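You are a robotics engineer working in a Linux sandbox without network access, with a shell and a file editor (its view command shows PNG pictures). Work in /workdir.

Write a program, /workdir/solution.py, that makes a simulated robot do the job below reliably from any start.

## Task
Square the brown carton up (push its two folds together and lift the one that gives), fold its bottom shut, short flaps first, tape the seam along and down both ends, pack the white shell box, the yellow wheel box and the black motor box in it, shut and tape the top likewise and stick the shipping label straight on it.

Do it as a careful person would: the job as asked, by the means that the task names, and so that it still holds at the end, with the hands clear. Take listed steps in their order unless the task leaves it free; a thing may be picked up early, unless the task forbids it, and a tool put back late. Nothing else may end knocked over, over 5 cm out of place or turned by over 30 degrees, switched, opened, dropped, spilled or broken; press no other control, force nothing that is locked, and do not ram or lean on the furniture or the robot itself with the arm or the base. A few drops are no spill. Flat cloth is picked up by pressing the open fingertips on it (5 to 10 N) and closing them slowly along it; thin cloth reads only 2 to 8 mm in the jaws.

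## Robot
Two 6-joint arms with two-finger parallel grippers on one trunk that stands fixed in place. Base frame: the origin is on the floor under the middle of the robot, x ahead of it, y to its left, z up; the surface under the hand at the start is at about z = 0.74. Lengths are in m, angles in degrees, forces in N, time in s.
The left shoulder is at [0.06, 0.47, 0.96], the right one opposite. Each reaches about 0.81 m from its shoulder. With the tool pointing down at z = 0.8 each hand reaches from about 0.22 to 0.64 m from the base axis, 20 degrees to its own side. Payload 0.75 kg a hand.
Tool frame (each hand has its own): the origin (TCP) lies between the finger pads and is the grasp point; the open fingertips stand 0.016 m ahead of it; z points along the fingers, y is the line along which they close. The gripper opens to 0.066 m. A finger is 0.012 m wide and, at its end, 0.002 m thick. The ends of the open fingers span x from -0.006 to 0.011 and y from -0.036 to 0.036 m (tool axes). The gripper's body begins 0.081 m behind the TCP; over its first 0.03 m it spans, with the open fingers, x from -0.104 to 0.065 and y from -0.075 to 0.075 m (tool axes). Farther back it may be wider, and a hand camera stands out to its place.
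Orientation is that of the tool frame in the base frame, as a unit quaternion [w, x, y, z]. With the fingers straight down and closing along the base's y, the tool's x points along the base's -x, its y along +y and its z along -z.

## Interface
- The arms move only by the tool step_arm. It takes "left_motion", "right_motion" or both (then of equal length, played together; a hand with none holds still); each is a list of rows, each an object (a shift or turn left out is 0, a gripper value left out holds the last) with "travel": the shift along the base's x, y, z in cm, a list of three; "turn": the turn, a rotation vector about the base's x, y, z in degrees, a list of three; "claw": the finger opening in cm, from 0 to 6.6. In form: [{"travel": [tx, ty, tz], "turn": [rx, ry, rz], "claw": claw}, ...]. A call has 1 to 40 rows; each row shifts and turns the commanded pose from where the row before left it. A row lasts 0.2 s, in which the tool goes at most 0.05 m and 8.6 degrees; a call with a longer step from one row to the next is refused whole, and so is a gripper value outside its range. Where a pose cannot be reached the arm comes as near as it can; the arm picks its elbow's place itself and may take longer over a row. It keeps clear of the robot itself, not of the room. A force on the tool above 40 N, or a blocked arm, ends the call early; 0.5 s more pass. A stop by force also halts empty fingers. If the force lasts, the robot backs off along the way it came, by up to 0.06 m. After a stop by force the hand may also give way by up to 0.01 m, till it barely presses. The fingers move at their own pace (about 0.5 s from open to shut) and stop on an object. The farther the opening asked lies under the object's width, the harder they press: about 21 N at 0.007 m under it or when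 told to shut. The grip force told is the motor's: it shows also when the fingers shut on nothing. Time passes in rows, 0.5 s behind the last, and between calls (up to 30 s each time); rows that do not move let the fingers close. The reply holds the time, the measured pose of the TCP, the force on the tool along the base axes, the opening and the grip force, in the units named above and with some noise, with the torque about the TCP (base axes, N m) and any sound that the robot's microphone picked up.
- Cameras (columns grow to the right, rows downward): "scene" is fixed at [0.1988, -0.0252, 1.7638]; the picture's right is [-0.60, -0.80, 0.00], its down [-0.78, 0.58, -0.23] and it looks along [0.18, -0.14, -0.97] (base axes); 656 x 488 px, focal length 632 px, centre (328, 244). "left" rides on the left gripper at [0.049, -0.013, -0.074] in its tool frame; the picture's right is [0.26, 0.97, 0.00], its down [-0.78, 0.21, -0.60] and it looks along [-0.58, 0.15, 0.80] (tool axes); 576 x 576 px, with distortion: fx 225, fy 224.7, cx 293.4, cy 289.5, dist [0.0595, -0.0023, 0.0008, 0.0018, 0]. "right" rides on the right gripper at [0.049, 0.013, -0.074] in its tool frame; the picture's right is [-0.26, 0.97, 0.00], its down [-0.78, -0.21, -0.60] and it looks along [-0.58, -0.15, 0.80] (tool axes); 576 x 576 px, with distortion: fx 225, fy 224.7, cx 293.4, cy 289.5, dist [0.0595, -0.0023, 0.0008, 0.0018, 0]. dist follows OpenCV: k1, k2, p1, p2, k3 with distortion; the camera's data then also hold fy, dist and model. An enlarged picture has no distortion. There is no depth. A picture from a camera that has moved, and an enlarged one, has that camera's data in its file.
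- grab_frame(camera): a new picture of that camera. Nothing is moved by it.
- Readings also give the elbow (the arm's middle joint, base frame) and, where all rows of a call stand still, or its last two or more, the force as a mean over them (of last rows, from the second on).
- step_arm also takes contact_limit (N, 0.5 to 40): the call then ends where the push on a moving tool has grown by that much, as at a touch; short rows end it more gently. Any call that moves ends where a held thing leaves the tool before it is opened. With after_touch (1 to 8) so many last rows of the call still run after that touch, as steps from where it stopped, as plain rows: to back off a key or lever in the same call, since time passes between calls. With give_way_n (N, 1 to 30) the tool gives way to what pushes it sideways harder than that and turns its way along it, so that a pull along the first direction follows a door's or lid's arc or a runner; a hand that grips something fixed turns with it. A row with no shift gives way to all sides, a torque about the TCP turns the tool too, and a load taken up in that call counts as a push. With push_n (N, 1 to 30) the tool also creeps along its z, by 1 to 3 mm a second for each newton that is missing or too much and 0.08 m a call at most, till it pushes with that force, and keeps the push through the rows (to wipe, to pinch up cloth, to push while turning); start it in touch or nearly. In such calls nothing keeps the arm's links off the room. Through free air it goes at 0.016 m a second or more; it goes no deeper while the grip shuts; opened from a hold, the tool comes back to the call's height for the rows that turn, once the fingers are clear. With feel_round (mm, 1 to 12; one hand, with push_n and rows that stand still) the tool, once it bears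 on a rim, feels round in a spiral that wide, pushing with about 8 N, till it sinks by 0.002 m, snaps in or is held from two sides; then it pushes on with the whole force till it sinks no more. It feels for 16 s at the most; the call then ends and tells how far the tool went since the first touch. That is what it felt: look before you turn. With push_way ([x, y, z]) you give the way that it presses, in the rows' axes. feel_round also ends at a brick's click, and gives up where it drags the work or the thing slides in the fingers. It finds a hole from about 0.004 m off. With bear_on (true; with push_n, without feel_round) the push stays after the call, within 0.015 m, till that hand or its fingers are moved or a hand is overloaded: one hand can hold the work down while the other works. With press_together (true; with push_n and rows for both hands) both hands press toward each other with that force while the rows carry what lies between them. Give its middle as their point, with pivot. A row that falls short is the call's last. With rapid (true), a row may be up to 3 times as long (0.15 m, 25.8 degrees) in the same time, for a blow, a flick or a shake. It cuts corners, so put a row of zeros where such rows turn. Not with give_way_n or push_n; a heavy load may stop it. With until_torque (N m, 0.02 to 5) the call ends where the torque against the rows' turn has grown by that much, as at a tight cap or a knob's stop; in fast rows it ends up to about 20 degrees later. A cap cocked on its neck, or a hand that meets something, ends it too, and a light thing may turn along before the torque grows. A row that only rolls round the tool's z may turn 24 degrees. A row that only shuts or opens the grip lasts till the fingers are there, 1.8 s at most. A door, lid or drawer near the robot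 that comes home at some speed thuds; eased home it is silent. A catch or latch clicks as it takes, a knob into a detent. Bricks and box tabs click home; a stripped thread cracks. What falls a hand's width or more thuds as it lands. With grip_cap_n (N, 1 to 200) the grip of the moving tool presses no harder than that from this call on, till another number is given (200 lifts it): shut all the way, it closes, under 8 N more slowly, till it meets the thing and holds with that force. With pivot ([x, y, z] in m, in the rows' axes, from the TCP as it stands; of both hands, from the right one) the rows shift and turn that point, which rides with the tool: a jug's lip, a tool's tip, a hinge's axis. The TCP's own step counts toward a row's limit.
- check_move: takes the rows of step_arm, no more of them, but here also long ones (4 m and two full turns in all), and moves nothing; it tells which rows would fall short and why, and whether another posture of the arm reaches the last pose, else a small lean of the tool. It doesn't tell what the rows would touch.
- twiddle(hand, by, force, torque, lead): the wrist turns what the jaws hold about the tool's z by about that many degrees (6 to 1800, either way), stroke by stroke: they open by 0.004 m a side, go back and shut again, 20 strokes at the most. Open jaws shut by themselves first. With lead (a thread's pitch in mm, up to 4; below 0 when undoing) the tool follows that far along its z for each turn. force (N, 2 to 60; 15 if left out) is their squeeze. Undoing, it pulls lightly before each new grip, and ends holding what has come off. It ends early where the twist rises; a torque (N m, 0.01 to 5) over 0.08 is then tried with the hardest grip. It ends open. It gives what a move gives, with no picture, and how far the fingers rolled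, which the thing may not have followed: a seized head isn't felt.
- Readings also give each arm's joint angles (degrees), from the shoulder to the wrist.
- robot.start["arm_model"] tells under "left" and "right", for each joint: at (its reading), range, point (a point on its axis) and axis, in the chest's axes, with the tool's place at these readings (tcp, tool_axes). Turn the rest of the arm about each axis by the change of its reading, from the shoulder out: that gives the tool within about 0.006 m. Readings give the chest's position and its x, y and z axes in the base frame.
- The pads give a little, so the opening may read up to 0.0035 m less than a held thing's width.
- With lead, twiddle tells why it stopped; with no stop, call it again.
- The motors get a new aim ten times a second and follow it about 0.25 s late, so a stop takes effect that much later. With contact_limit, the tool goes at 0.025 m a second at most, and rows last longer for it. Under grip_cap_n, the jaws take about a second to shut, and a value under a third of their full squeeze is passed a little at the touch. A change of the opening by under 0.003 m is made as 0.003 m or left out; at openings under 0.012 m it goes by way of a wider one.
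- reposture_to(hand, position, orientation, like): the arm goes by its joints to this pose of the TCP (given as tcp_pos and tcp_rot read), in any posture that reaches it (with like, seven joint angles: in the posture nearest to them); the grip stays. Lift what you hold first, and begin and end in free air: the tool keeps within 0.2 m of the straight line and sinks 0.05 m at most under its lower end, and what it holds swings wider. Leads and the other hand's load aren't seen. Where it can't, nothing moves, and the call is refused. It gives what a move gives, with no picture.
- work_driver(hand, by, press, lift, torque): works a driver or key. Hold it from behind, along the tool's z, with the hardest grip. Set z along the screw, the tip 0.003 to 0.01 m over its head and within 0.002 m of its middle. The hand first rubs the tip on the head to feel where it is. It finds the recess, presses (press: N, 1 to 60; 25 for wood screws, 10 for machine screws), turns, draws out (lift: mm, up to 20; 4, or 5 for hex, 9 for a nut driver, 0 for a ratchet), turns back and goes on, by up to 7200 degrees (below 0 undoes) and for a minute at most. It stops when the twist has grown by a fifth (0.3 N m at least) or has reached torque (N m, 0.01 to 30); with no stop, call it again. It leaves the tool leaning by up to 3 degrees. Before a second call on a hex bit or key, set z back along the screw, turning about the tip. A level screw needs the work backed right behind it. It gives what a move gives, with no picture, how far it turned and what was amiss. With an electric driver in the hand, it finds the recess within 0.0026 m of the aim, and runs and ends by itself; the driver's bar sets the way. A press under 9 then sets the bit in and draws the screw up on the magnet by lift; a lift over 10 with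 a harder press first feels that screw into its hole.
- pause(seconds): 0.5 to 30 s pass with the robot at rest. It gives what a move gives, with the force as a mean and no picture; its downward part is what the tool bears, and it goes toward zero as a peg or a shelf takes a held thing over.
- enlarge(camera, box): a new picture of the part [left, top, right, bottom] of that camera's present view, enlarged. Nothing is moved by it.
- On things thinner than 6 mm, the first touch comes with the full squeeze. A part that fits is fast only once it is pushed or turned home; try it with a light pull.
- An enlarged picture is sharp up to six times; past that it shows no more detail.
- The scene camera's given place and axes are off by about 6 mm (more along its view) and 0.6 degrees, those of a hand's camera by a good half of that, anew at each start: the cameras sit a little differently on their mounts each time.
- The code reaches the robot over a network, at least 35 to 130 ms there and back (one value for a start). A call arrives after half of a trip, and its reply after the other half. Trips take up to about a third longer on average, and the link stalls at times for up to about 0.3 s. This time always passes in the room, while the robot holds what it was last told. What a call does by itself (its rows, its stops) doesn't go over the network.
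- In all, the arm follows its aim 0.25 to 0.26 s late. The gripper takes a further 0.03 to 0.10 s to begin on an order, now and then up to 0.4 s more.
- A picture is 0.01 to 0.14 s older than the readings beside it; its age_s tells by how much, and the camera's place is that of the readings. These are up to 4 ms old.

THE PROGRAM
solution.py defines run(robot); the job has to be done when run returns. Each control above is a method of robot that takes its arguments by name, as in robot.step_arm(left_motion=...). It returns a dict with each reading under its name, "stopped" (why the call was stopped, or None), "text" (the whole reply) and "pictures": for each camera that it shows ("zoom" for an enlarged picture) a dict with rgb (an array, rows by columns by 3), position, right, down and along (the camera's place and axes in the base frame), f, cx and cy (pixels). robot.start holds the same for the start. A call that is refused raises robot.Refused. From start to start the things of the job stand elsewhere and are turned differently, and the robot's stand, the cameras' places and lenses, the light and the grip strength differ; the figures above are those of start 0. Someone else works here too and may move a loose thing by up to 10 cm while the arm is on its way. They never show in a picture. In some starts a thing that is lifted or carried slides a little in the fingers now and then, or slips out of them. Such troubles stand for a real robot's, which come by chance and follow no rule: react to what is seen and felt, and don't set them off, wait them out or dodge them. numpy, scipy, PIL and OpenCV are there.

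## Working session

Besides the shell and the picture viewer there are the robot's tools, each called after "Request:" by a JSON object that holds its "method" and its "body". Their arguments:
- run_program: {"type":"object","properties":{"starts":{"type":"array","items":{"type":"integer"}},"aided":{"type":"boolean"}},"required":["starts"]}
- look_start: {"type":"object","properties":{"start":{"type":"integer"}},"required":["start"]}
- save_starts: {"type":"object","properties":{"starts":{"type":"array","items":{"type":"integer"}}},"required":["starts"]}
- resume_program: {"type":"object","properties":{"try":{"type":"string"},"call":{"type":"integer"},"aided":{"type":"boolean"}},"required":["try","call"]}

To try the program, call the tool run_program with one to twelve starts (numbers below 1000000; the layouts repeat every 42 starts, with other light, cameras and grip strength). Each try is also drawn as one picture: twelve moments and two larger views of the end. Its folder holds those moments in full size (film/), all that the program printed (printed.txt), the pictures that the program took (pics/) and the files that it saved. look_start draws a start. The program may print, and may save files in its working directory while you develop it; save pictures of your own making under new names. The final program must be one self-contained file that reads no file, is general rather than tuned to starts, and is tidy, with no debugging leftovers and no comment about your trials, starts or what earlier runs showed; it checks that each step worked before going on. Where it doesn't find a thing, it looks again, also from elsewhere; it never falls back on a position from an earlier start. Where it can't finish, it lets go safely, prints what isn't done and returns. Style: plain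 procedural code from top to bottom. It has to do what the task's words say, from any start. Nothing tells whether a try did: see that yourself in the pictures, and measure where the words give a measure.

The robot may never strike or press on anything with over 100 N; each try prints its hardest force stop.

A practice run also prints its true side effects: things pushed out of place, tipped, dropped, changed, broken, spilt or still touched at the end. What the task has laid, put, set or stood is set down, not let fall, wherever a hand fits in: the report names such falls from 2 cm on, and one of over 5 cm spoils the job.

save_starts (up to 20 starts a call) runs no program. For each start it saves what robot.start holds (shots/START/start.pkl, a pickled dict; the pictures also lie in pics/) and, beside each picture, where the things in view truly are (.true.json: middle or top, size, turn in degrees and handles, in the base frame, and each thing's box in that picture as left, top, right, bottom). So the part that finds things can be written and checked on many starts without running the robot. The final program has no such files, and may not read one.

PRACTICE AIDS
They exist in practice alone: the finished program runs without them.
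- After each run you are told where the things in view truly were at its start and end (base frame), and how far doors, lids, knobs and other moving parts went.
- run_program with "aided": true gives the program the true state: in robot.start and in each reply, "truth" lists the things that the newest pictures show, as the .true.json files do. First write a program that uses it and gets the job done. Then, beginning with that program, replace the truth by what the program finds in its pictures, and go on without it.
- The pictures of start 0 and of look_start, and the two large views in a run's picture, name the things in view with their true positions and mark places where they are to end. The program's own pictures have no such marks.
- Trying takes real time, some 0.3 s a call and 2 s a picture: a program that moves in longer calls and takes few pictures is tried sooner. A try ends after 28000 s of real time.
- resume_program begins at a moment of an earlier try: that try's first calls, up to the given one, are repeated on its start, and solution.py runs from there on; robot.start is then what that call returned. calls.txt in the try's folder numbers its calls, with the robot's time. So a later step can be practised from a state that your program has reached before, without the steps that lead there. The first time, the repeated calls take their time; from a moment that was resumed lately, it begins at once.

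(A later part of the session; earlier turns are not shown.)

```bash
cd /workdir; ls; ls dev; wc -l dev/*.py; ls runs | tail -20
```

```text
dev
dev_old1
dev_old2
dev_old3
dev_old4
dev_old5
dev_old6
dev_old7
pics
runs
shots
solution.py
start0
b.sh
boxes.py
cal.py
calt.py
close.py
core.py
dbg.py
drv.py
dry.py
fake.py
find.py
fit.py
flat.py
flip.py
gaps.py
geo.py
gundbg.py
ident.py
ik.py
job.py
kin.py
label.py
lg.sh
logs.py
look.py
looks.py
mk.sh
mon.sh
out
pack.py
plan.py
pt.py
ra.py
rc.py
rd.py
shapes.py
sheet.py
spy.py
stubs.py
t.py
tape.py
tools.py
v.sh
x.py
x_close.py
x_drop.py
x_tape.py
    87 dev/boxes.py
   140 dev/cal.py
    22 dev/calt.py
   113 dev/close.py
   333 dev/core.py
   194 dev/dbg.py
    16 dev/drv.py
    71 dev/dry.py
    55 dev/fake.py
   177 dev/find.py
   137 dev/fit.py
   156 dev/flat.py
    35 dev/flip.py
    22 dev/gaps.py
    56 dev/geo.py
    21 dev/gundbg.py
    23 dev/ident.py
     9 dev/ik.py
   280 dev/job.py
    58 dev/kin.py
    43 dev/label.py
    21 dev/logs.py
    38 dev/look.py
    16 dev/looks.py
    54 dev/pack.py
    95 dev/plan.py
    12 dev/pt.py
    11 dev/ra.py
     9 dev/rc.py
    11 dev/rd.py
    85 dev/shapes.py
    15 dev/sheet.py
   122 dev/spy.py
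    81 dev/stubs.py
     4 dev/t.py
   266 dev/tape.py
    30 dev/tools.py
     1 dev/x.py
    19 dev/x_close.py
    26 dev/x_drop.py
    41 dev/x_tape.py
  3005 total
131_start13
131_start14
131_start15
131_start17
131_start18
131_start19
131_start5
131_start6
131_start8
132_start0
132_start10
132_start16
132_start20
132_start22
132_start23
132_start25
132_start27
132_start28
132_start29
132_start30
```

```bash
cd /workdir; cat dev/close.py dev/job.py
```

```text
LENGTH, WIDTH = 0.1118, 0.0768  # from the carton's middle to its end walls and to its side walls


def fingertip(tip, R, side, width):
    """The tool pose that puts the tip of the finger on the given side at a point."""
    outward = R[:, 1] * np.sign(R[:, 1] @ side)
    return np.asarray(tip) - 0.016 * R[:, 2] - (width / 2 + 0.001) * outward, R, width


def leaning(out, tilt, camera):
    """Fingers one behind the other along out, the hand leaning outward, its camera on the given side."""
    z = -out * math.sin(math.radians(tilt)) - UP * math.cos(math.radians(tilt))
    R = tool_axes(z, out)
    return R if R[:, 0] @ camera > 0 else tool_axes(z, -out)


def flap_way(hinge, out, R, width, angles, radius=0.058, lead=0.006):
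    """Poses in which the outer finger's pad folds a flap in by these angles."""
    way = []
    for angle in angles:
        s, c = math.sin(math.radians(angle)), math.cos(math.radians(angle))
        depth = lead * np.clip(angle / 25, 0, 1) - 0.002
        way.append(fingertip(hinge + radius * (UP * c - out * s) - depth * (UP * s + out * c), R, out, width))
    return way


def lifted(place, by):
    return (place[0] + by, *place[1:])


def crease_short_flaps(rim, seam):
    """Folds both short flaps in at once, so that their pushes cancel; they spring back halfway. Tells whether that went through."""
    out = {"left": -seam, "right": seam}
    R = {hand: leaning(out[hand], tilt, -across(out[hand])) for hand, tilt in (("left", 36), ("right", 20))}

    def way(hand, *angles):
        return flap_way(rim + LENGTH * out[hand] + 0.01 * across(out[hand]) - 0.004 * UP, out[hand], R[hand], 0.04, angles)

    travel({hand: lifted(way(hand, -14)[0], 0.035 * UP) for hand in HANDS}, rim[2] + 0.13)
    if follow({hand: way(hand, -14, 0, 15, 30, 45, 60, 75, 90, 100) for hand in HANDS}, speed=0.08):
        follow({hand: [lifted(way(hand, 0)[0], 0.035 * UP)] for hand in HANDS})
        return False
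    settle(*HANDS)
    untrim(*HANDS)
    follow({hand: [lifted(place, 0.004 * UP) for place in way(hand, 80, 60, 45)]
            + [lifted(way(hand, 45)[0], 0.05 * UP + 0.02 * out[hand])] for hand in HANDS})
    return True


def straddling(hand, rim, seam, angle, gap, aside, roll, width=0.066):
    """One fingertip on this hand's short flap, at that flap's angle; the other outside a long flap."""
    inward = seam if hand == "left" else -seam
    radius = np.interp(angle, [65, 90], [0.036, 0.024])
    reach, height = radius * sin(angle) - gap * cos(angle), radius * cos(angle) + gap * sin(angle)
    tip = rim + (reach - LENGTH) * inward + aside * across(inward) + height * UP
    return fingertip(tip, slant(bearing(inward), 50, roll), -UP, width)


def back_out(rim, seam, *hands):
    """Unrolls the hands that straddle the long flaps, which frees their fingers, and lifts them."""
    stages = (90, 0.005, 0.025, 30), (65, 0.005, 0.028, 17), (50, 0.03, 0.037, 15), (50, 0.06, 0.037, 15)
    untrim(*hands)
    follow({hand: [straddling(hand, rim, seam, *stage) for stage in stages] for hand in hands}, speed=0.08)


def catch_short_flaps(rim, seam):
    """Holds the short flaps down and rolls the hands, so that their other fingers bring the long flaps in over them.

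    Tells whether that went through; where a flap jams, the hands back out.
    """
    def ways(*stages):
        return {hand: [straddling(hand, rim, seam, *stage) for stage in stages] for hand in HANDS}

    swing({hand: lifted(way[0], 0.03 * UP) for hand, way in ways((50, 0.06, 0.044, 15)).items()})
    follow(ways((50, 0.03, 0.043, 15), (50, 0.008, 0.028, 15), (65, 0, 0.027, 17)), speed=0.1)
    down = (80, 0.002, 0.027, 19), (90, 0.002, 0.027, 23), (90, 0.002, 0.025, 30), (90, 0.002, 0.024, 38)
    rolls = (0.001, 48), (0, 58), (-0.002, 68), (-0.004, 77), (-0.006, 84), (-0.008, 85, 0.058), (-0.009, 85, 0.053)
    jammed = (lead(ways(*down), gain=0.8 * UP, speed=0.08)
              or lead(ways(*[(90, gap, 0.024, *roll) for gap, *roll in rolls]), gain=0.4, speed=0.05, spin=25))
    if jammed:
        back_out(rim, seam, *HANDS)
    return not jammed


def draw_out(hand, rim, seam):
    inward = seam if hand == "left" else -seam
    place = straddling(hand, rim, seam, 90, 0.007, 0.022, 68)
    untrim(hand)
    if hand == "right":
        S["trim"]["left"] = S["trim"]["left"] * [0.2, 0.2, 1] - 0.004 * UP
        follow({"right": [place], "left": [S["aim"]["left"]]})
    away = fingertip(rim - 0.128 * inward + 0.022 * across(inward) + 0.1 * UP, slant(bearing(inward), 25, 68), -UP, 0.066)
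    follow({hand: [place, lifted(place, 0.03 * UP - 0.055 * inward), away]}, speed=0.1)


def fold_long_flap(hand, rim, seam):
    """Folds the long flap on this hand's side down, and goes on pressing it."""
    out = across(seam) if hand == "left" else -across(seam)
    R, shifted, width, sink = {"left": (slant(bearing(seam) - 50, 42), -0.03, 0.066, 0.04),
                               "right": (slant(bearing(seam) + 130, 38), 0.0, 0.004, 0.015)}[hand]

    def at(angle, gap=0.0):
        tip = (rim + shifted * seam + WIDTH * out + 0.002 * UP + 0.056 * (UP * cos(angle) - out * sin(angle))
               + (gap + 0.002) * (out * cos(angle) + UP * sin(angle)))
        return fingertip(tip, R, out, width)

    swing({hand: lifted(at(20, 0.025), 0.05 * UP)})
    follow({hand: [at(20, 0.02), at(20, 0.005)]})
    stopped = lead({hand: [at(angle) for angle in (30, 45, 60, 75, 90)]}, speed=0.06, gain=0.6)
    S["trim"][hand] = -sink * UP
    return stopped or follow({hand: [at(90)]})


def get_bearings():
    pics = calibrate()
    rest(*HANDS)
    for hand in HANDS:
        reposture(hand, *REST[hand])
    pics += [sight(camera) for camera in ("scene", *HANDS)]
    S.update(things={}, home=None, borrowed=False)
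    for name in ("feeder", "gun", *BOX_SIZES):
        search(name, pics=pics)
    flat = carton_from([0.39, -0.2, TABLE + BOARD, -85, 2, *OPEN], True, OPEN)
    for turn in (0, 40, -40):
        if find_carton([flat], pics, (0.2, 0.24)):
            return
        pics += look_over(flat["middle"], turn)
    raise Trouble("the carton can't be found")


def move_box(name, goals, height, **options):
    """Takes a box to one of these goals, and again from wherever it is if it isn't seen there."""
    def arrived():
        return np.linalg.norm(S["things"][name]["centre"] - goals[0]["centre"]) < 0.025

    for _ in range(3):
        plan = take_box(name, goals, **options)
        if plan and put_box(*plan, height):
            S["things"][name] = solid(plan[2]["centre"], rot(UP, bearing(plan[2]["axes"][:, 0])), BOX_SIZES[name])
            if find(name, [sight(plan[0])]) and arrived():
                return
        search(name)
        if arrived():
            return
    raise Trouble(f"the {name} box can't be moved")


def parking(name):
    size = BOX_SIZES[name]
    centre = [*PARKING[name], PLATFORM["centre"][2] + (PLATFORM["size"][2] + size[2]) / 2]
    return [solid(centre, rot(UP, yaw), size) for yaw in (90, -90)]


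def clear_table():
    waiting = list(BOX_SIZES)
    while waiting:
        name = need(next((name for name in waiting if plan_move(name, parking(name))), None), "no box can be reached")
        move_box(name, parking(name), 0.96)
        waiting.remove(name)


def sheared(carton, shear):
    """The lying carton with its lowest wall where it is, and the next one at this angle."""
    middle = carton["middle"] + 0.075 * (cos(shear) - cos(carton["shear"])) * carton["axes"][:, 0]
    return {**carton, "middle": level(middle, TABLE + BOARD + 0.075 * sin(shear)), "shear": shear}


def place_flat():
    goal, yaw = place_for_squaring()
    enough = min(0.7, suits_squaring(goal, yaw) - 0.25)
    for _ in range(4):
        middle, along = S["carton"]["middle"], S["carton"]["axes"][:, 0]
        if np.linalg.norm(middle - goal) < 0.03 and suits_squaring(middle, bearing(along)) > enough:
            return
        rest("left")
        drag_flat(middle, along, goal, yaw)
        see_carton(expected(middle=level(goal, middle[2]), axes=rot(UP, yaw - bearing(along)) @ S["carton"]["axes"]))


def square():
    carton = see_carton()
    for lowest in (2.7, 3.3, 2.1, 2.7, 3.3):
        if carton["shear"] < 10:
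            place_flat()
        carton = S["carton"]
        square_up(carton["middle"], carton["axes"][:, 0], max(lowest, carton["shear"] - 1.5))
        carton = see_carton(*[sheared(carton, shear) for shear in (90, 70, 45, 2)])
        if carton["shear"] > 80:
            return
    raise Trouble("the carton doesn't stay square")


def stand(tall, side):
    upright = expected(middle=level(SPOT, TABLE + tall - 0.1265), axes=rot(UP, SEAM), lying=False, shear=86)
    for _ in range(3):
        carton = S["carton"]
        along, _, front = carton["axes"].T
        edge = carton["middle"] + 0.075 * cos(carton["shear"]) * along + (0.075 * sin(carton["shear"]) + 0.0018) * UP + 0.0505 * front
        edge += 0.076 * (cos(carton["flaps"][2]) * front - sin(carton["flaps"][2]) * UP)
        rest("left")
        states = [upright] if stand_up(edge, -front, tall, side) else [upright, carton]
        if not see_carton(*states)["lying"]:
            return
    raise Trouble("the carton can't be stood up")


def with_flaps(*angles):
    return [expected(flaps=np.array(flaps, float)) for flaps in angles]


def shut():
    """Folds the short flaps in and the long ones over them; tells whether the left hand now holds them all down."""
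    loose = min(S["carton"]["flaps"][:2]) < 70
    if loose:
        creased = crease_short_flaps(*standing())
        if min(see_carton(expected(flaps=CREASED if creased else OPEN, shear=90), expected())["flaps"][:2]) < 40:
            spread_flaps(*standing(), 22)
            return False
        if not catch_short_flaps(*standing()):
            return False
    for hand, states in (("right", ([88, 95, 56, 22], [85, 85, 25, 25])), ("left", ([90, 90, 24, 90],))):
        if loose:
            draw_out(hand, *standing())
            if not spot_carton(*with_flaps(*states), hands=[hand]):
                if hand == "right":
                    back_out(*standing(), "left")
                return False
        fold_long_flap(hand, *standing())
    untrim("right")
    shift("right", 0.07 * UP - 0.04 * across(standing()[1]))
    return spot_carton(*with_flaps(SHUT, [90, 90, 90, 45]), hands=["right"]) and min(S["carton"]["flaps"]) > 75


def gun_place():
    return S["things"]["gun"]["centre"], S["things"]["gun"]["axes"][:, 0]


def gun_at(place, distance=0.035, degrees=21):
    return np.linalg.norm(gun_place()[0] - place[0]) < distance and gun_place()[1] @ place[1] > cos(degrees)


def gun_seen():
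    """Looks down on the gun's last known place; tells whether it lies about there."""
    p, R = gun_hold(*gun_place())
    travel({"right": (p + 0.12 * UP, R, 0.05)}, 1.05)
    return find("gun", [sight("right")])


def bring_gun_home():
    """Checks that the gun lies where it was taken from, and fetches it from wherever it has fallen instead."""
    for _ in range(4):
        S["things"].update(solids_of("gun", [*S["home"][0], bearing(S["home"][1])]))
        if gun_seen() and gun_at(S["home"]):
            S["borrowed"] = False
            return
        name = search("fallen gun", "overturned gun")
        retrieve_gun(name, S["home"])
        del S["things"][name]
    raise Trouble("the gun doesn't stay in the hand")


def fetch_gun():
    """Takes the gun where two looks agree that it lies; tells whether the right hand holds it."""
    for _ in range(5):
        place = gun_place()
        if not gun_seen() or S["borrowed"] and not gun_at(S["home"], 0.1, 25):
            break
        if gun_at(place, 0.025, 10):
            if not S["borrowed"] and not (S["home"] and gun_at(S["home"])):
                S["home"] = gun_place()
            S["borrowed"] = True
            if take_gun(*gun_place()):
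                return True
    if S["borrowed"]:
        bring_gun_home()
    else:
        search("gun")
    return False


def tape():
    """Tapes the shut flaps and puts the gun back; tells whether the strip lies as it should."""
    if not fetch_gun():
        return False
    rim, seam = standing()
    whole = lay_tape(rim, seam)
    S["things"]["tape"] = solid(rim + 0.003 * UP, S["carton"]["axes"], (0.23, 0.04, 0.006))
    return_gun(*S["home"])
    try:
        bring_gun_home()
    except Trouble as why:
        print(f"The gun isn't put back, as {why}.")
    return whole and spot_carton(*with_flaps(SHUT)) and tape_seen()


def seal():
    for _ in range(4):
        if shut() and tape():
            return
        let_go()
        see_carton(*with_flaps(SHUT, CAUGHT, CREASED, OPEN))
    raise Trouble("the carton doesn't stay shut")


def let_go():
    """Lifts both hands off the work."""
    untrim(*HANDS)
    follow({hand: [(within_reach(hand, p + 0.08 * UP, R), R)] for hand, (p, R) in S["aim"].items()}, speed=0.08)


def turn_over():
    goal = np.array([0.382, -0.118, TABLE + 0.0785])
    del S["things"]["tape"]
    lay_over(*standing(), goal)
    see_carton(expected(middle=goal, axes=rot(UP, SEAM) @ rot([1, 0, 0], 90), flaps=OPEN, far=SHUT, lying=True))
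    stand(0.177, 1)


def pack():
    spread_flaps(*standing(), 100)
    see_carton(expected(flaps=np.array([0, 0, -45, -45])))
    for name in BERTHS:
        rim, seam = standing()
        move_box(name, berths(name, rim, seam), 1.0, hands=["right"], obstacles=boards(rim, seam, -max(S["carton"]["flaps"][2:])))
        see_carton()
    for _ in range(4):
        long_flaps = S["carton"]["flaps"][2:]
        if min(long_flaps) < -18:
            raise_flaps(*standing())
        elif max(long_flaps) > 0:  # it would block the short flaps
            spread_flaps(*standing(), 20)
        else:
            break
        see_carton(*with_flaps([0, 0, -6, -6], S["carton"]["flaps"]))


def fetch_label(middle):
    for _ in range(4):
        if not find("feeder", look(S["things"]["feeder"]["centre"], 0.22, 30, 1.0, left=180)):
            search("feeder")
            continue
        label = S["things"]["feeder"]
        R = pitched(25, label["axes"][:, 0])
        travel({"left": (label["centre"] - 0.07 * label["axes"][:, 0] + 0.012 * UP - R @ TIP, R, 0.03),
                "right": viewpoint("right", middle, -90, 0.24, 35)})
        if find("feeder", [sight("left")]) and np.linalg.norm(S["things"]["feeder"]["centre"] - label["centre"]) < 0.012:
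            return take_label(label)
    raise Trouble("the label can't be taken")


def label_seen(middle):
    return any(find("label", look(middle, 0.24, 42, 0.95, left=side, right=-side)) for side in (110, 60))


def stick_label():
    for _ in range(3):
        rim, seam = standing()
        middle = rim + 0.042 * across(seam) + 0.0035 * UP
        fetch_label(middle)
        lay_label(middle, seam, 0)
        S["things"]["label"] = solid(middle, S["carton"]["axes"], LABEL)
        if label_seen(middle):
            rest("left")
            press_label(level(S["things"]["label"]["centre"], middle[2]), seam)
            return need(label_seen(middle), "the label has come off")
        see_carton()
    raise Trouble("the label doesn't stay on the carton")


def withdraw():
    """Puts down what is held and takes both hands clear."""
    let_go()
    if S.get("borrowed") and holds_gun():
        return_gun(*S["home"])
    claws(left=0.066, right=0.066)
    rest(*HANDS)


def run(robot):
    steps = [("finding the things", get_bearings), ("making room", clear_table), ("squaring the carton", square),
             ("standing it bottom up", lambda: stand(0.253, -1)), ("shutting and taping the bottom", seal),
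             ("turning it over", turn_over), ("packing the boxes", pack), ("shutting and taping the top", seal),
             ("sticking the label on", stick_label)]
    begin(robot)
    try:
        while steps:
            steps[0][1]()
            steps.pop(0)
    except (Trouble, robot.Refused) as why:
        print(f"Stopped, as {why}. Not done: {', '.join(name for name, _ in steps)}.")
    withdraw()
```

```bash
cd /workdir; cat dev/core.py dev/plan.py
```

```text
import itertools
import math
import re
import numpy as np
import cv2
from scipy import fft
from scipy.spatial.transform import Rotation

HANDS = ("left", "right")
UP = np.array([0.0, 0.0, 1.0])
S = {}  # the robot, its last readings and the poses that it was last told


class Trouble(Exception):
    """A step of the job can't be done."""


def need(result, why):
    if not result:
        raise Trouble(why)
    return result


def unit(v):
    v = np.asarray(v, float)
    return v / np.linalg.norm(v)


def rot(axis, degrees):
    return Rotation.from_rotvec(unit(axis) * math.radians(degrees)).as_matrix()


def rotvec(R):
    return np.degrees(Rotation.from_matrix(R).as_rotvec())


def from_rotvec(v):
    return Rotation.from_rotvec(np.radians(v)).as_matrix()


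def tool_axes(z, y):
    """Tool orientation with the fingers along z, closing along y as nearly as may be."""
    z = unit(z)
    y = unit(np.asarray(y, float) - z * np.dot(y, z))
    return np.column_stack([np.cross(y, z), y, z])


def heading(degrees):
    return np.array([math.cos(math.radians(degrees)), math.sin(math.radians(degrees)), 0.0])


def bearing(v):
    return math.degrees(math.atan2(v[1], v[0]))


def slant(toward, tilt, roll=0.0):
    """Tool orientation that points down, tilted toward a bearing; unrolled, the fingers close level."""
    return rot(UP, toward) @ rot([0, 1, 0], 180 - tilt) @ rot(UP, roll)


DOWN = tool_axes([0, 0, -1], [0, 1, 0])


def note(reply):
    if "left_tcp_pos" in reply:
        S["last"] = reply
    S["heard"].update(re.findall(r"\w+", "".join(re.findall(r"heard:.*", reply.get("text", "")))))
    return reply


def read_pose(hand):
    w, x, y, z = S["last"][hand + "_tcp_rot"]
    return np.array(S["last"][hand + "_tcp_pos"]), Rotation.from_quat([x, y, z, w]).as_matrix()


def pose(hand):
    """The true pose of a tool: the reading, corrected for the errors of the joints' zeros."""
    (p, R), (q, Q) = arm_pose(hand, joints(hand)), arm_pose(hand, joints(hand) + S["errors"][hand][6:])
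    position, axes = read_pose(hand)
    return q + Q @ R.T @ (position - p), Q @ R.T @ axes


def force(hand):
    return np.array(S["last"][hand + "_ft_force"])


def opening(hand):
    return S["last"][hand + "_opening"]


def joints(hand):
    return np.delete(S["last"][hand + "_joint angles"], 2)


def begin(robot):
    S.clear()
    S["robot"], S["heard"] = robot, set()
    note(robot.start)
    S["errors"] = {"left": np.zeros(12), "right": np.zeros(12), "scene": np.zeros(6)}
    S["aim"] = {h: pose(h) for h in HANDS}
    S["told"] = {h: read_pose(h) for h in HANDS}
    S["rub"] = {h: np.zeros(6) for h in HANDS}
    S["trim"] = {h: np.zeros(3) for h in HANDS}
    S["bent"] = {h: None for h in HANDS}
    S["gripping"] = {h: False for h in HANDS}


def between(start, end, share):
    return start[0] + (end[0] - start[0]) * share, from_rotvec(rotvec(end[1] @ start[1].T) * share) @ start[1]


def flipped(hand):
    """Whether the wrist is bent upward."""
    return joints(hand)[4] < 0


def command_for(hand, p, R, flip=None):
    """The pose to ask for, so that the arm gets to the wanted one in spite of its friction and sag."""
    p = within_reach(hand, p + S["trim"][hand], R, 0.598)
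    q = solve_arm(hand, p, R, flipped(hand) if flip is None else flip)
    if q is None:
        return p, R
    if S["bent"][hand] is not None:
        step = (q - S["bent"][hand] + 180) % 360 - 180
        S["rub"][hand] = np.clip(S["rub"][hand] + step / 0.1, -1, 1)
    S["bent"][hand] = q
    upper, fore = math.cos(math.radians(90 - UPPER_BEND - q[1])), math.cos(math.radians(90 - q[1] - q[2]))
    ahead = R[:, 2] @ heading(q[0] if hand == "right" else -q[0])
    sag = np.array([0, 1.2 * upper + 0.85 * fore + 0.2 * ahead, 0.35 * fore, 0, 0.1 * ahead, 0])
    return arm_pose(hand, q - S["errors"][hand][6:] + FRICTION * S["rub"][hand] - sag)


def follow(ways, speed=0.16, spin=36.0, claw=None, **options):
    """Leads the hands through lists of poses (with an opening, if it is to change); tells why it ended early."""
    hands = list(ways)
    told = {h: [S["told"][h]] for h in hands}
    widths = {h: {0: claw[h]} if h in (claw or {}) else {} for h in hands}
    at, arrivals = {h: S["aim"][h] for h in hands}, [0]
    for places in zip(*ways.values()):
        ends = {h: (np.asarray(place[0], float), place[1]) for h, place in zip(hands, places)}
        for h, place in zip(hands, places):
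            widths[h].update({arrivals[-1]: place[2]} if len(place) > 2 else {})
        n = max(steps(at[h], ends[h], 0.2 * speed, 0.2 * spin) for h in hands)
        for i in range(1, n + 1):
            goal = {h: command_for(h, *between(at[h], ends[h], i / n)) for h in hands}
            parts = max(steps(told[h][-1], goal[h], 0.049, 8.5) for h in hands)
            for h in hands:
                told[h] += [between(told[h][-1], goal[h], j / parts) for j in range(1, parts + 1)]
        at = ends
        arrivals.append(len(told[hands[0]]) - 1)
    rows = {h: [{"travel": [float(v) for v in (q - p) * 100], "turn": [float(v) for v in rotvec(Q @ R.T)]}
                for (p, R), (q, Q) in zip(told[h], told[h][1:])] for h in hands}
    for h in hands:
        for k, width in widths[h].items():
            rows[h][k]["claw"] = float(width) * 100
            S["gripping"][h] = False
    for first in range(0, arrivals[-1], 40):
        reply = note(S["robot"].step_arm(**{h + "_motion": rows[h][first:first + 40] for h in hands}, **options))
        if reply["stopped"] or "out of reach" in reply["text"]:
            recover(hands)
            brushed = re.search(r"row (\d+) .(\w+) hand.*left the tool", reply["text"])
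            if brushed and not S["gripping"][brushed[2]]:  # a flap that passes between open fingers counts as held and lost
                left = max(1, sum(arrival >= first + int(brushed[1]) for arrival in arrivals[1:]))
                return follow({h: ways[h][-left:] for h in hands}, speed, spin, **options)
            untrim(*hands)
            return reply["stopped"] or "out of reach"
    for h in hands:
        S["aim"][h], S["told"][h] = at[h], told[h][-1]
    return None


def steps(start, end, length, angle):
    return max(1, math.ceil(np.linalg.norm(end[0] - start[0]) / length - 1e-6),
               math.ceil(np.linalg.norm(rotvec(end[1] @ start[1].T)) / angle - 1e-6))


def go(hand, p=None, R=None, claw=None, **options):
    p = S["aim"][hand][0] if p is None else p
    R = S["aim"][hand][1] if R is None else R
    return follow({hand: [(p, R)]}, claw=None if claw is None else {hand: claw}, **options)


def shift(hand, by, **options):
    return go(hand, S["aim"][hand][0] + np.asarray(by, float), **options)


def grip(hand, width, **options):
    S["gripping"][hand] = width == 0
    note(S["robot"].step_arm(**{hand + "_motion": [{"claw": width * 100}, {}, {}, {}]}, **options))
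    return opening(hand)


def raw_view(camera, box=None):
    """A new picture, or an enlarged part of one, with the camera's place as it is told."""
    if box is None:
        pic = note(S["robot"].grab_frame(camera=camera))["pictures"][camera]
    else:
        pic = note(S["robot"].enlarge(camera=camera, box=[int(v) for v in box]))["pictures"]["zoom"]
    pic = {key: np.array(value) if isinstance(value, list) else value for key, value in pic.items()}
    return {"camera": camera, "pic": pic, "joints": None if camera == "scene" else joints(camera)}


def corrected(view):
    position, turn = camera_error(view, S["errors"])
    return {**view["pic"], "position": position, **{k: turn @ view["pic"][k] for k in ("right", "down", "along")}}


def picture(camera, box=None):
    return corrected(raw_view(camera, box))


def project(pic, points):
    d = np.asarray(points, float) - pic["position"]
    depth = np.maximum(d @ pic["along"], 1e-3)
    x, y = d @ pic["right"] / depth, d @ pic["down"] / depth
    if "dist" in pic:
        k1, k2, p1, p2, k3 = pic["dist"]
        r2 = np.minimum(x * x + y * y, 8.0)
        s = 1 + r2 * (k1 + r2 * (k2 + r2 * k3))
        x, y = (x * s + 2 * p1 * x * y + p2 * (r2 + 2 * x * x), y * s + p1 * (r2 + 2 * y * y) + 2 * p2 * x * y)
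    return np.stack([pic["cx"] + pic["f"] * x, pic["cy"] + pic.get("fy", pic["f"]) * y], -1)


def rays(pic, pixels):
    pixels = np.asarray(pixels, float)
    u = (pixels[..., 0] - pic["cx"]) / pic["f"]
    v = (pixels[..., 1] - pic["cy"]) / pic.get("fy", pic["f"])
    x, y = u, v
    if "dist" in pic:
        k1, k2, p1, p2, k3 = pic["dist"]
        for _ in range(12):
            r2 = x * x + y * y
            s = 1 + r2 * (k1 + r2 * (k2 + r2 * k3))
            x, y = ((u - 2 * p1 * x * y - p2 * (r2 + 2 * x * x)) / s, (v - p1 * (r2 + 2 * y * y) - 2 * p2 * x * y) / s)
    return x[..., None] * pic["right"] + y[..., None] * pic["down"] + pic["along"]


def on_level(pic, pixels, z):
    d = rays(pic, pixels)
    return pic["position"] + d * ((z - pic["position"][2]) / d[..., 2])[..., None]


def miss(hand):
    """How far the hand stands from where it is wanted."""
    return pose(hand)[0] - S["aim"][hand][0]


def settle(*hands, tolerance=0.0015, tries=2):
    """In free air: trims the commands till the hands really stand where they are wanted."""
    for _ in range(tries):
        off = [h for h in hands if np.linalg.norm(miss(h)) > tolerance]
        for h in off:
            S["trim"][h] = np.clip(S["trim"][h] - 0.9 * miss(h), -0.025, 0.025)
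        if not off or follow({h: [S["aim"][h]] for h in off}):
            return


def reach(hand, p, R=None, **options):
    stopped = go(hand, p, R, **options)
    if not stopped:
        settle(hand)
    return stopped


def claws(**widths):
    rows = {h + "_motion": [{"claw": w * 100}, {}, {}] for h, w in widths.items()}
    note(S["robot"].step_arm(**rows))


def swing_way(hand, start, end, parts=8):
    """A straight way between two poses on which the wrist turns the way round that its joints allow."""
    q0, q1 = [solve_arm(hand, within_reach(hand, p, R, 0.6), R) for p, R in (start, end)]
    way = [(start[0] + (end[0] - start[0]) * s, arm_pose(hand, q0 + (q1 - q0) * s)[1]) for s in np.arange(1, parts) / parts]
    return [(within_reach(hand, p, R), R) for p, R in way] + [end]


def swing(goals, **options):
    """Takes the hands through free air to these poses."""
    claw = {h: goal[2] for h, goal in goals.items() if len(goal) > 2}
    stopped = follow({h: swing_way(h, S["aim"][h], goal[:2]) for h, goal in goals.items()}, claw=claw, **options)
    if not stopped:
        settle(*goals)
    return stopped


def lead(ways, gain=0.8, **options):
    """Like follow, against a load: after each pose the commands are trimmed by what the hands fell short."""
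    for places in zip(*ways.values()):
        stopped = follow({h: [place] for h, place in zip(ways, places)}, **options)
        if stopped:
            return stopped
        for h in ways:
            S["trim"][h] = np.clip(S["trim"][h] - gain * miss(h), -0.035, 0.035)
    return None


def untrim(*hands):
    for h in hands:
        S["trim"][h] = np.zeros(3)


def send(hand, told, flip):
    """Has an arm go by its joints to a commanded pose."""
    x, y, z, w = Rotation.from_matrix(told[1]).as_quat()
    like = solve_arm(hand, *told, flip)
    note(S["robot"].reposture_to(hand=hand, position=[float(v) for v in told[0]], orientation=[float(v) for v in (w, x, y, z)],
                                 like=[float(v) for v in np.insert(joints(hand) if like is None else like, 2, 0.0)]))
    S["told"][hand] = told


def recover(moving):
    """A stop sets both hands' commands to where the hands happen to be; this makes them known again.

    A hand that was moving stays where it is, and one that held the work takes up its push again.
    """
    for hand in sorted(HANDS, key=lambda hand: hand in moving):
        if hand in moving:
            S["aim"][hand] = p, R = pose(hand)
            S["told"][hand] = command_for(hand, p - S["trim"][hand], R)
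        try:
            send(hand, S["told"][hand], flipped(hand))
        except S["robot"].Refused:
            S["told"][hand] = read_pose(hand)


def reposture(hand, p, R):
    untrim(hand)
    send(hand, command_for(hand, p, R, False), False)
    S["aim"][hand] = p, R


def pause(seconds):
    note(S["robot"].pause(seconds=seconds))


PLATFORM = {"centre": np.array([-0.02, 0.0, 0.803]), "axes": np.eye(3), "size": np.array([0.4, 1.2, 0.06])}
TABLE = 0.74
REST = {"left": (np.array([0.3, 0.42, 1.1]), slant(0, 10)), "right": (np.array([0.3, -0.42, 1.1]), slant(0, 10))}


def sin(degrees):
    return math.sin(math.radians(degrees))


def cos(degrees):
    return math.cos(math.radians(degrees))


def across(v):
    return np.cross(UP, v)


def level(point, z):
    return np.array([point[0], point[1], z])


def solid(centre, axes, size):
    return {"centre": np.asarray(centre, float), "axes": axes, "size": np.asarray(size, float)}


def block(xs, ys, zs):
    return np.array([[x, y, z] for z in zs for y in ys for x in xs])


def hand_bodies(width):
    """The gripper's parts, each as eight corners in the tool's axes."""
    bodies = [block((-0.018, 0.018), (-0.077, 0.077), (-0.097, -0.072)),
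              block((0.046, 0.072), (-0.026, 0.026), (-0.088, -0.064)),
              block((-0.105, -0.03), (-0.023, 0.023), (-0.15, -0.102)),
              block((-0.035, 0.03), (-0.04, 0.04), (-0.24, -0.097))]
    for side in (1, -1):
        tip, knuckle, root = [block((-half, half), (side * width / 2, side * (width / 2 + thick)), [z]) for half, thick, z
                              in ((0.007, 0.002, 0.016), (0.027, 0.024, -0.044), (0.027, 0.024, -0.072))]
        bodies += [np.vstack([tip, knuckle]), np.vstack([knuckle, root])]
    return bodies


def filled(corners, n=5):
    """Points all through a body of eight corners."""
    ends = np.stack([np.linspace(1, 0, n), np.linspace(0, 1, n)], 1)
    return np.einsum("ia,jb,kc,abcx->ijkx", ends, ends, ends, corners.reshape(2, 2, 2, 3)).reshape(-1, 3)


def distance_to(thing, points):
    outside = np.abs((points - thing["centre"]) @ thing["axes"]) - thing["size"] / 2
    return np.linalg.norm(np.maximum(outside, 0), axis=-1) + np.minimum(outside.max(-1), 0)


def room(place, things, table=True):
    """The least gap between a hand, at a pose and opening, and these things."""
    p, R, width = place
    points = p + np.vstack([filled(body) for body in hand_bodies(width)]) @ R.T
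    return min(points[:, 2].min() - TABLE if table else 1, *(distance_to(thing, points).min() for thing in [PLATFORM, *things]))


def ease(hand, p, R):
    """How well an arm can take a pose: 1 with room to spare, under 0 not at all."""
    q = solve_arm(hand, p, R)
    if q is None:
        return -1.0
    span = np.linalg.norm(p - HAND_LENGTH * R[:, 2] - SHOULDER[hand])
    return min(1.0, (0.595 - span) / 0.04, (min((q - RANGES[:, 0]).min(), (RANGES[:, 1] - q).min()) - 5) / 15,
               (q[4] - 12) / 15)


def others(*names):
    return [thing for name, thing in S["things"].items() if name not in names]


def travel(goals, height=1.0):
    """Takes the hands up, over whatever stands on the table, and down to these poses."""
    def above(hand, p, R, *_):
        return within_reach(hand, level(p, max(p[2], height)), R), R

    rises = {hand: above(hand, *S["aim"][hand]) for hand in goals}
    untrim(*goals)
    claw = {hand: goal[2] for hand, goal in goals.items() if len(goal) > 2}
    ways = {hand: [rises[hand]] + swing_way(hand, rises[hand], above(hand, *goal)) + [goal[:2]] for hand, goal in goals.items()}
    stopped = follow(ways, claw=claw, speed=0.22, spin=42)
    if not stopped:
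        settle(*goals)
    return stopped


def rest(*hands):
    away = {hand: REST[hand] for hand in hands if np.linalg.norm(S["aim"][hand][0] - REST[hand][0]) > 0.01}
    if away:
        travel(away)
```

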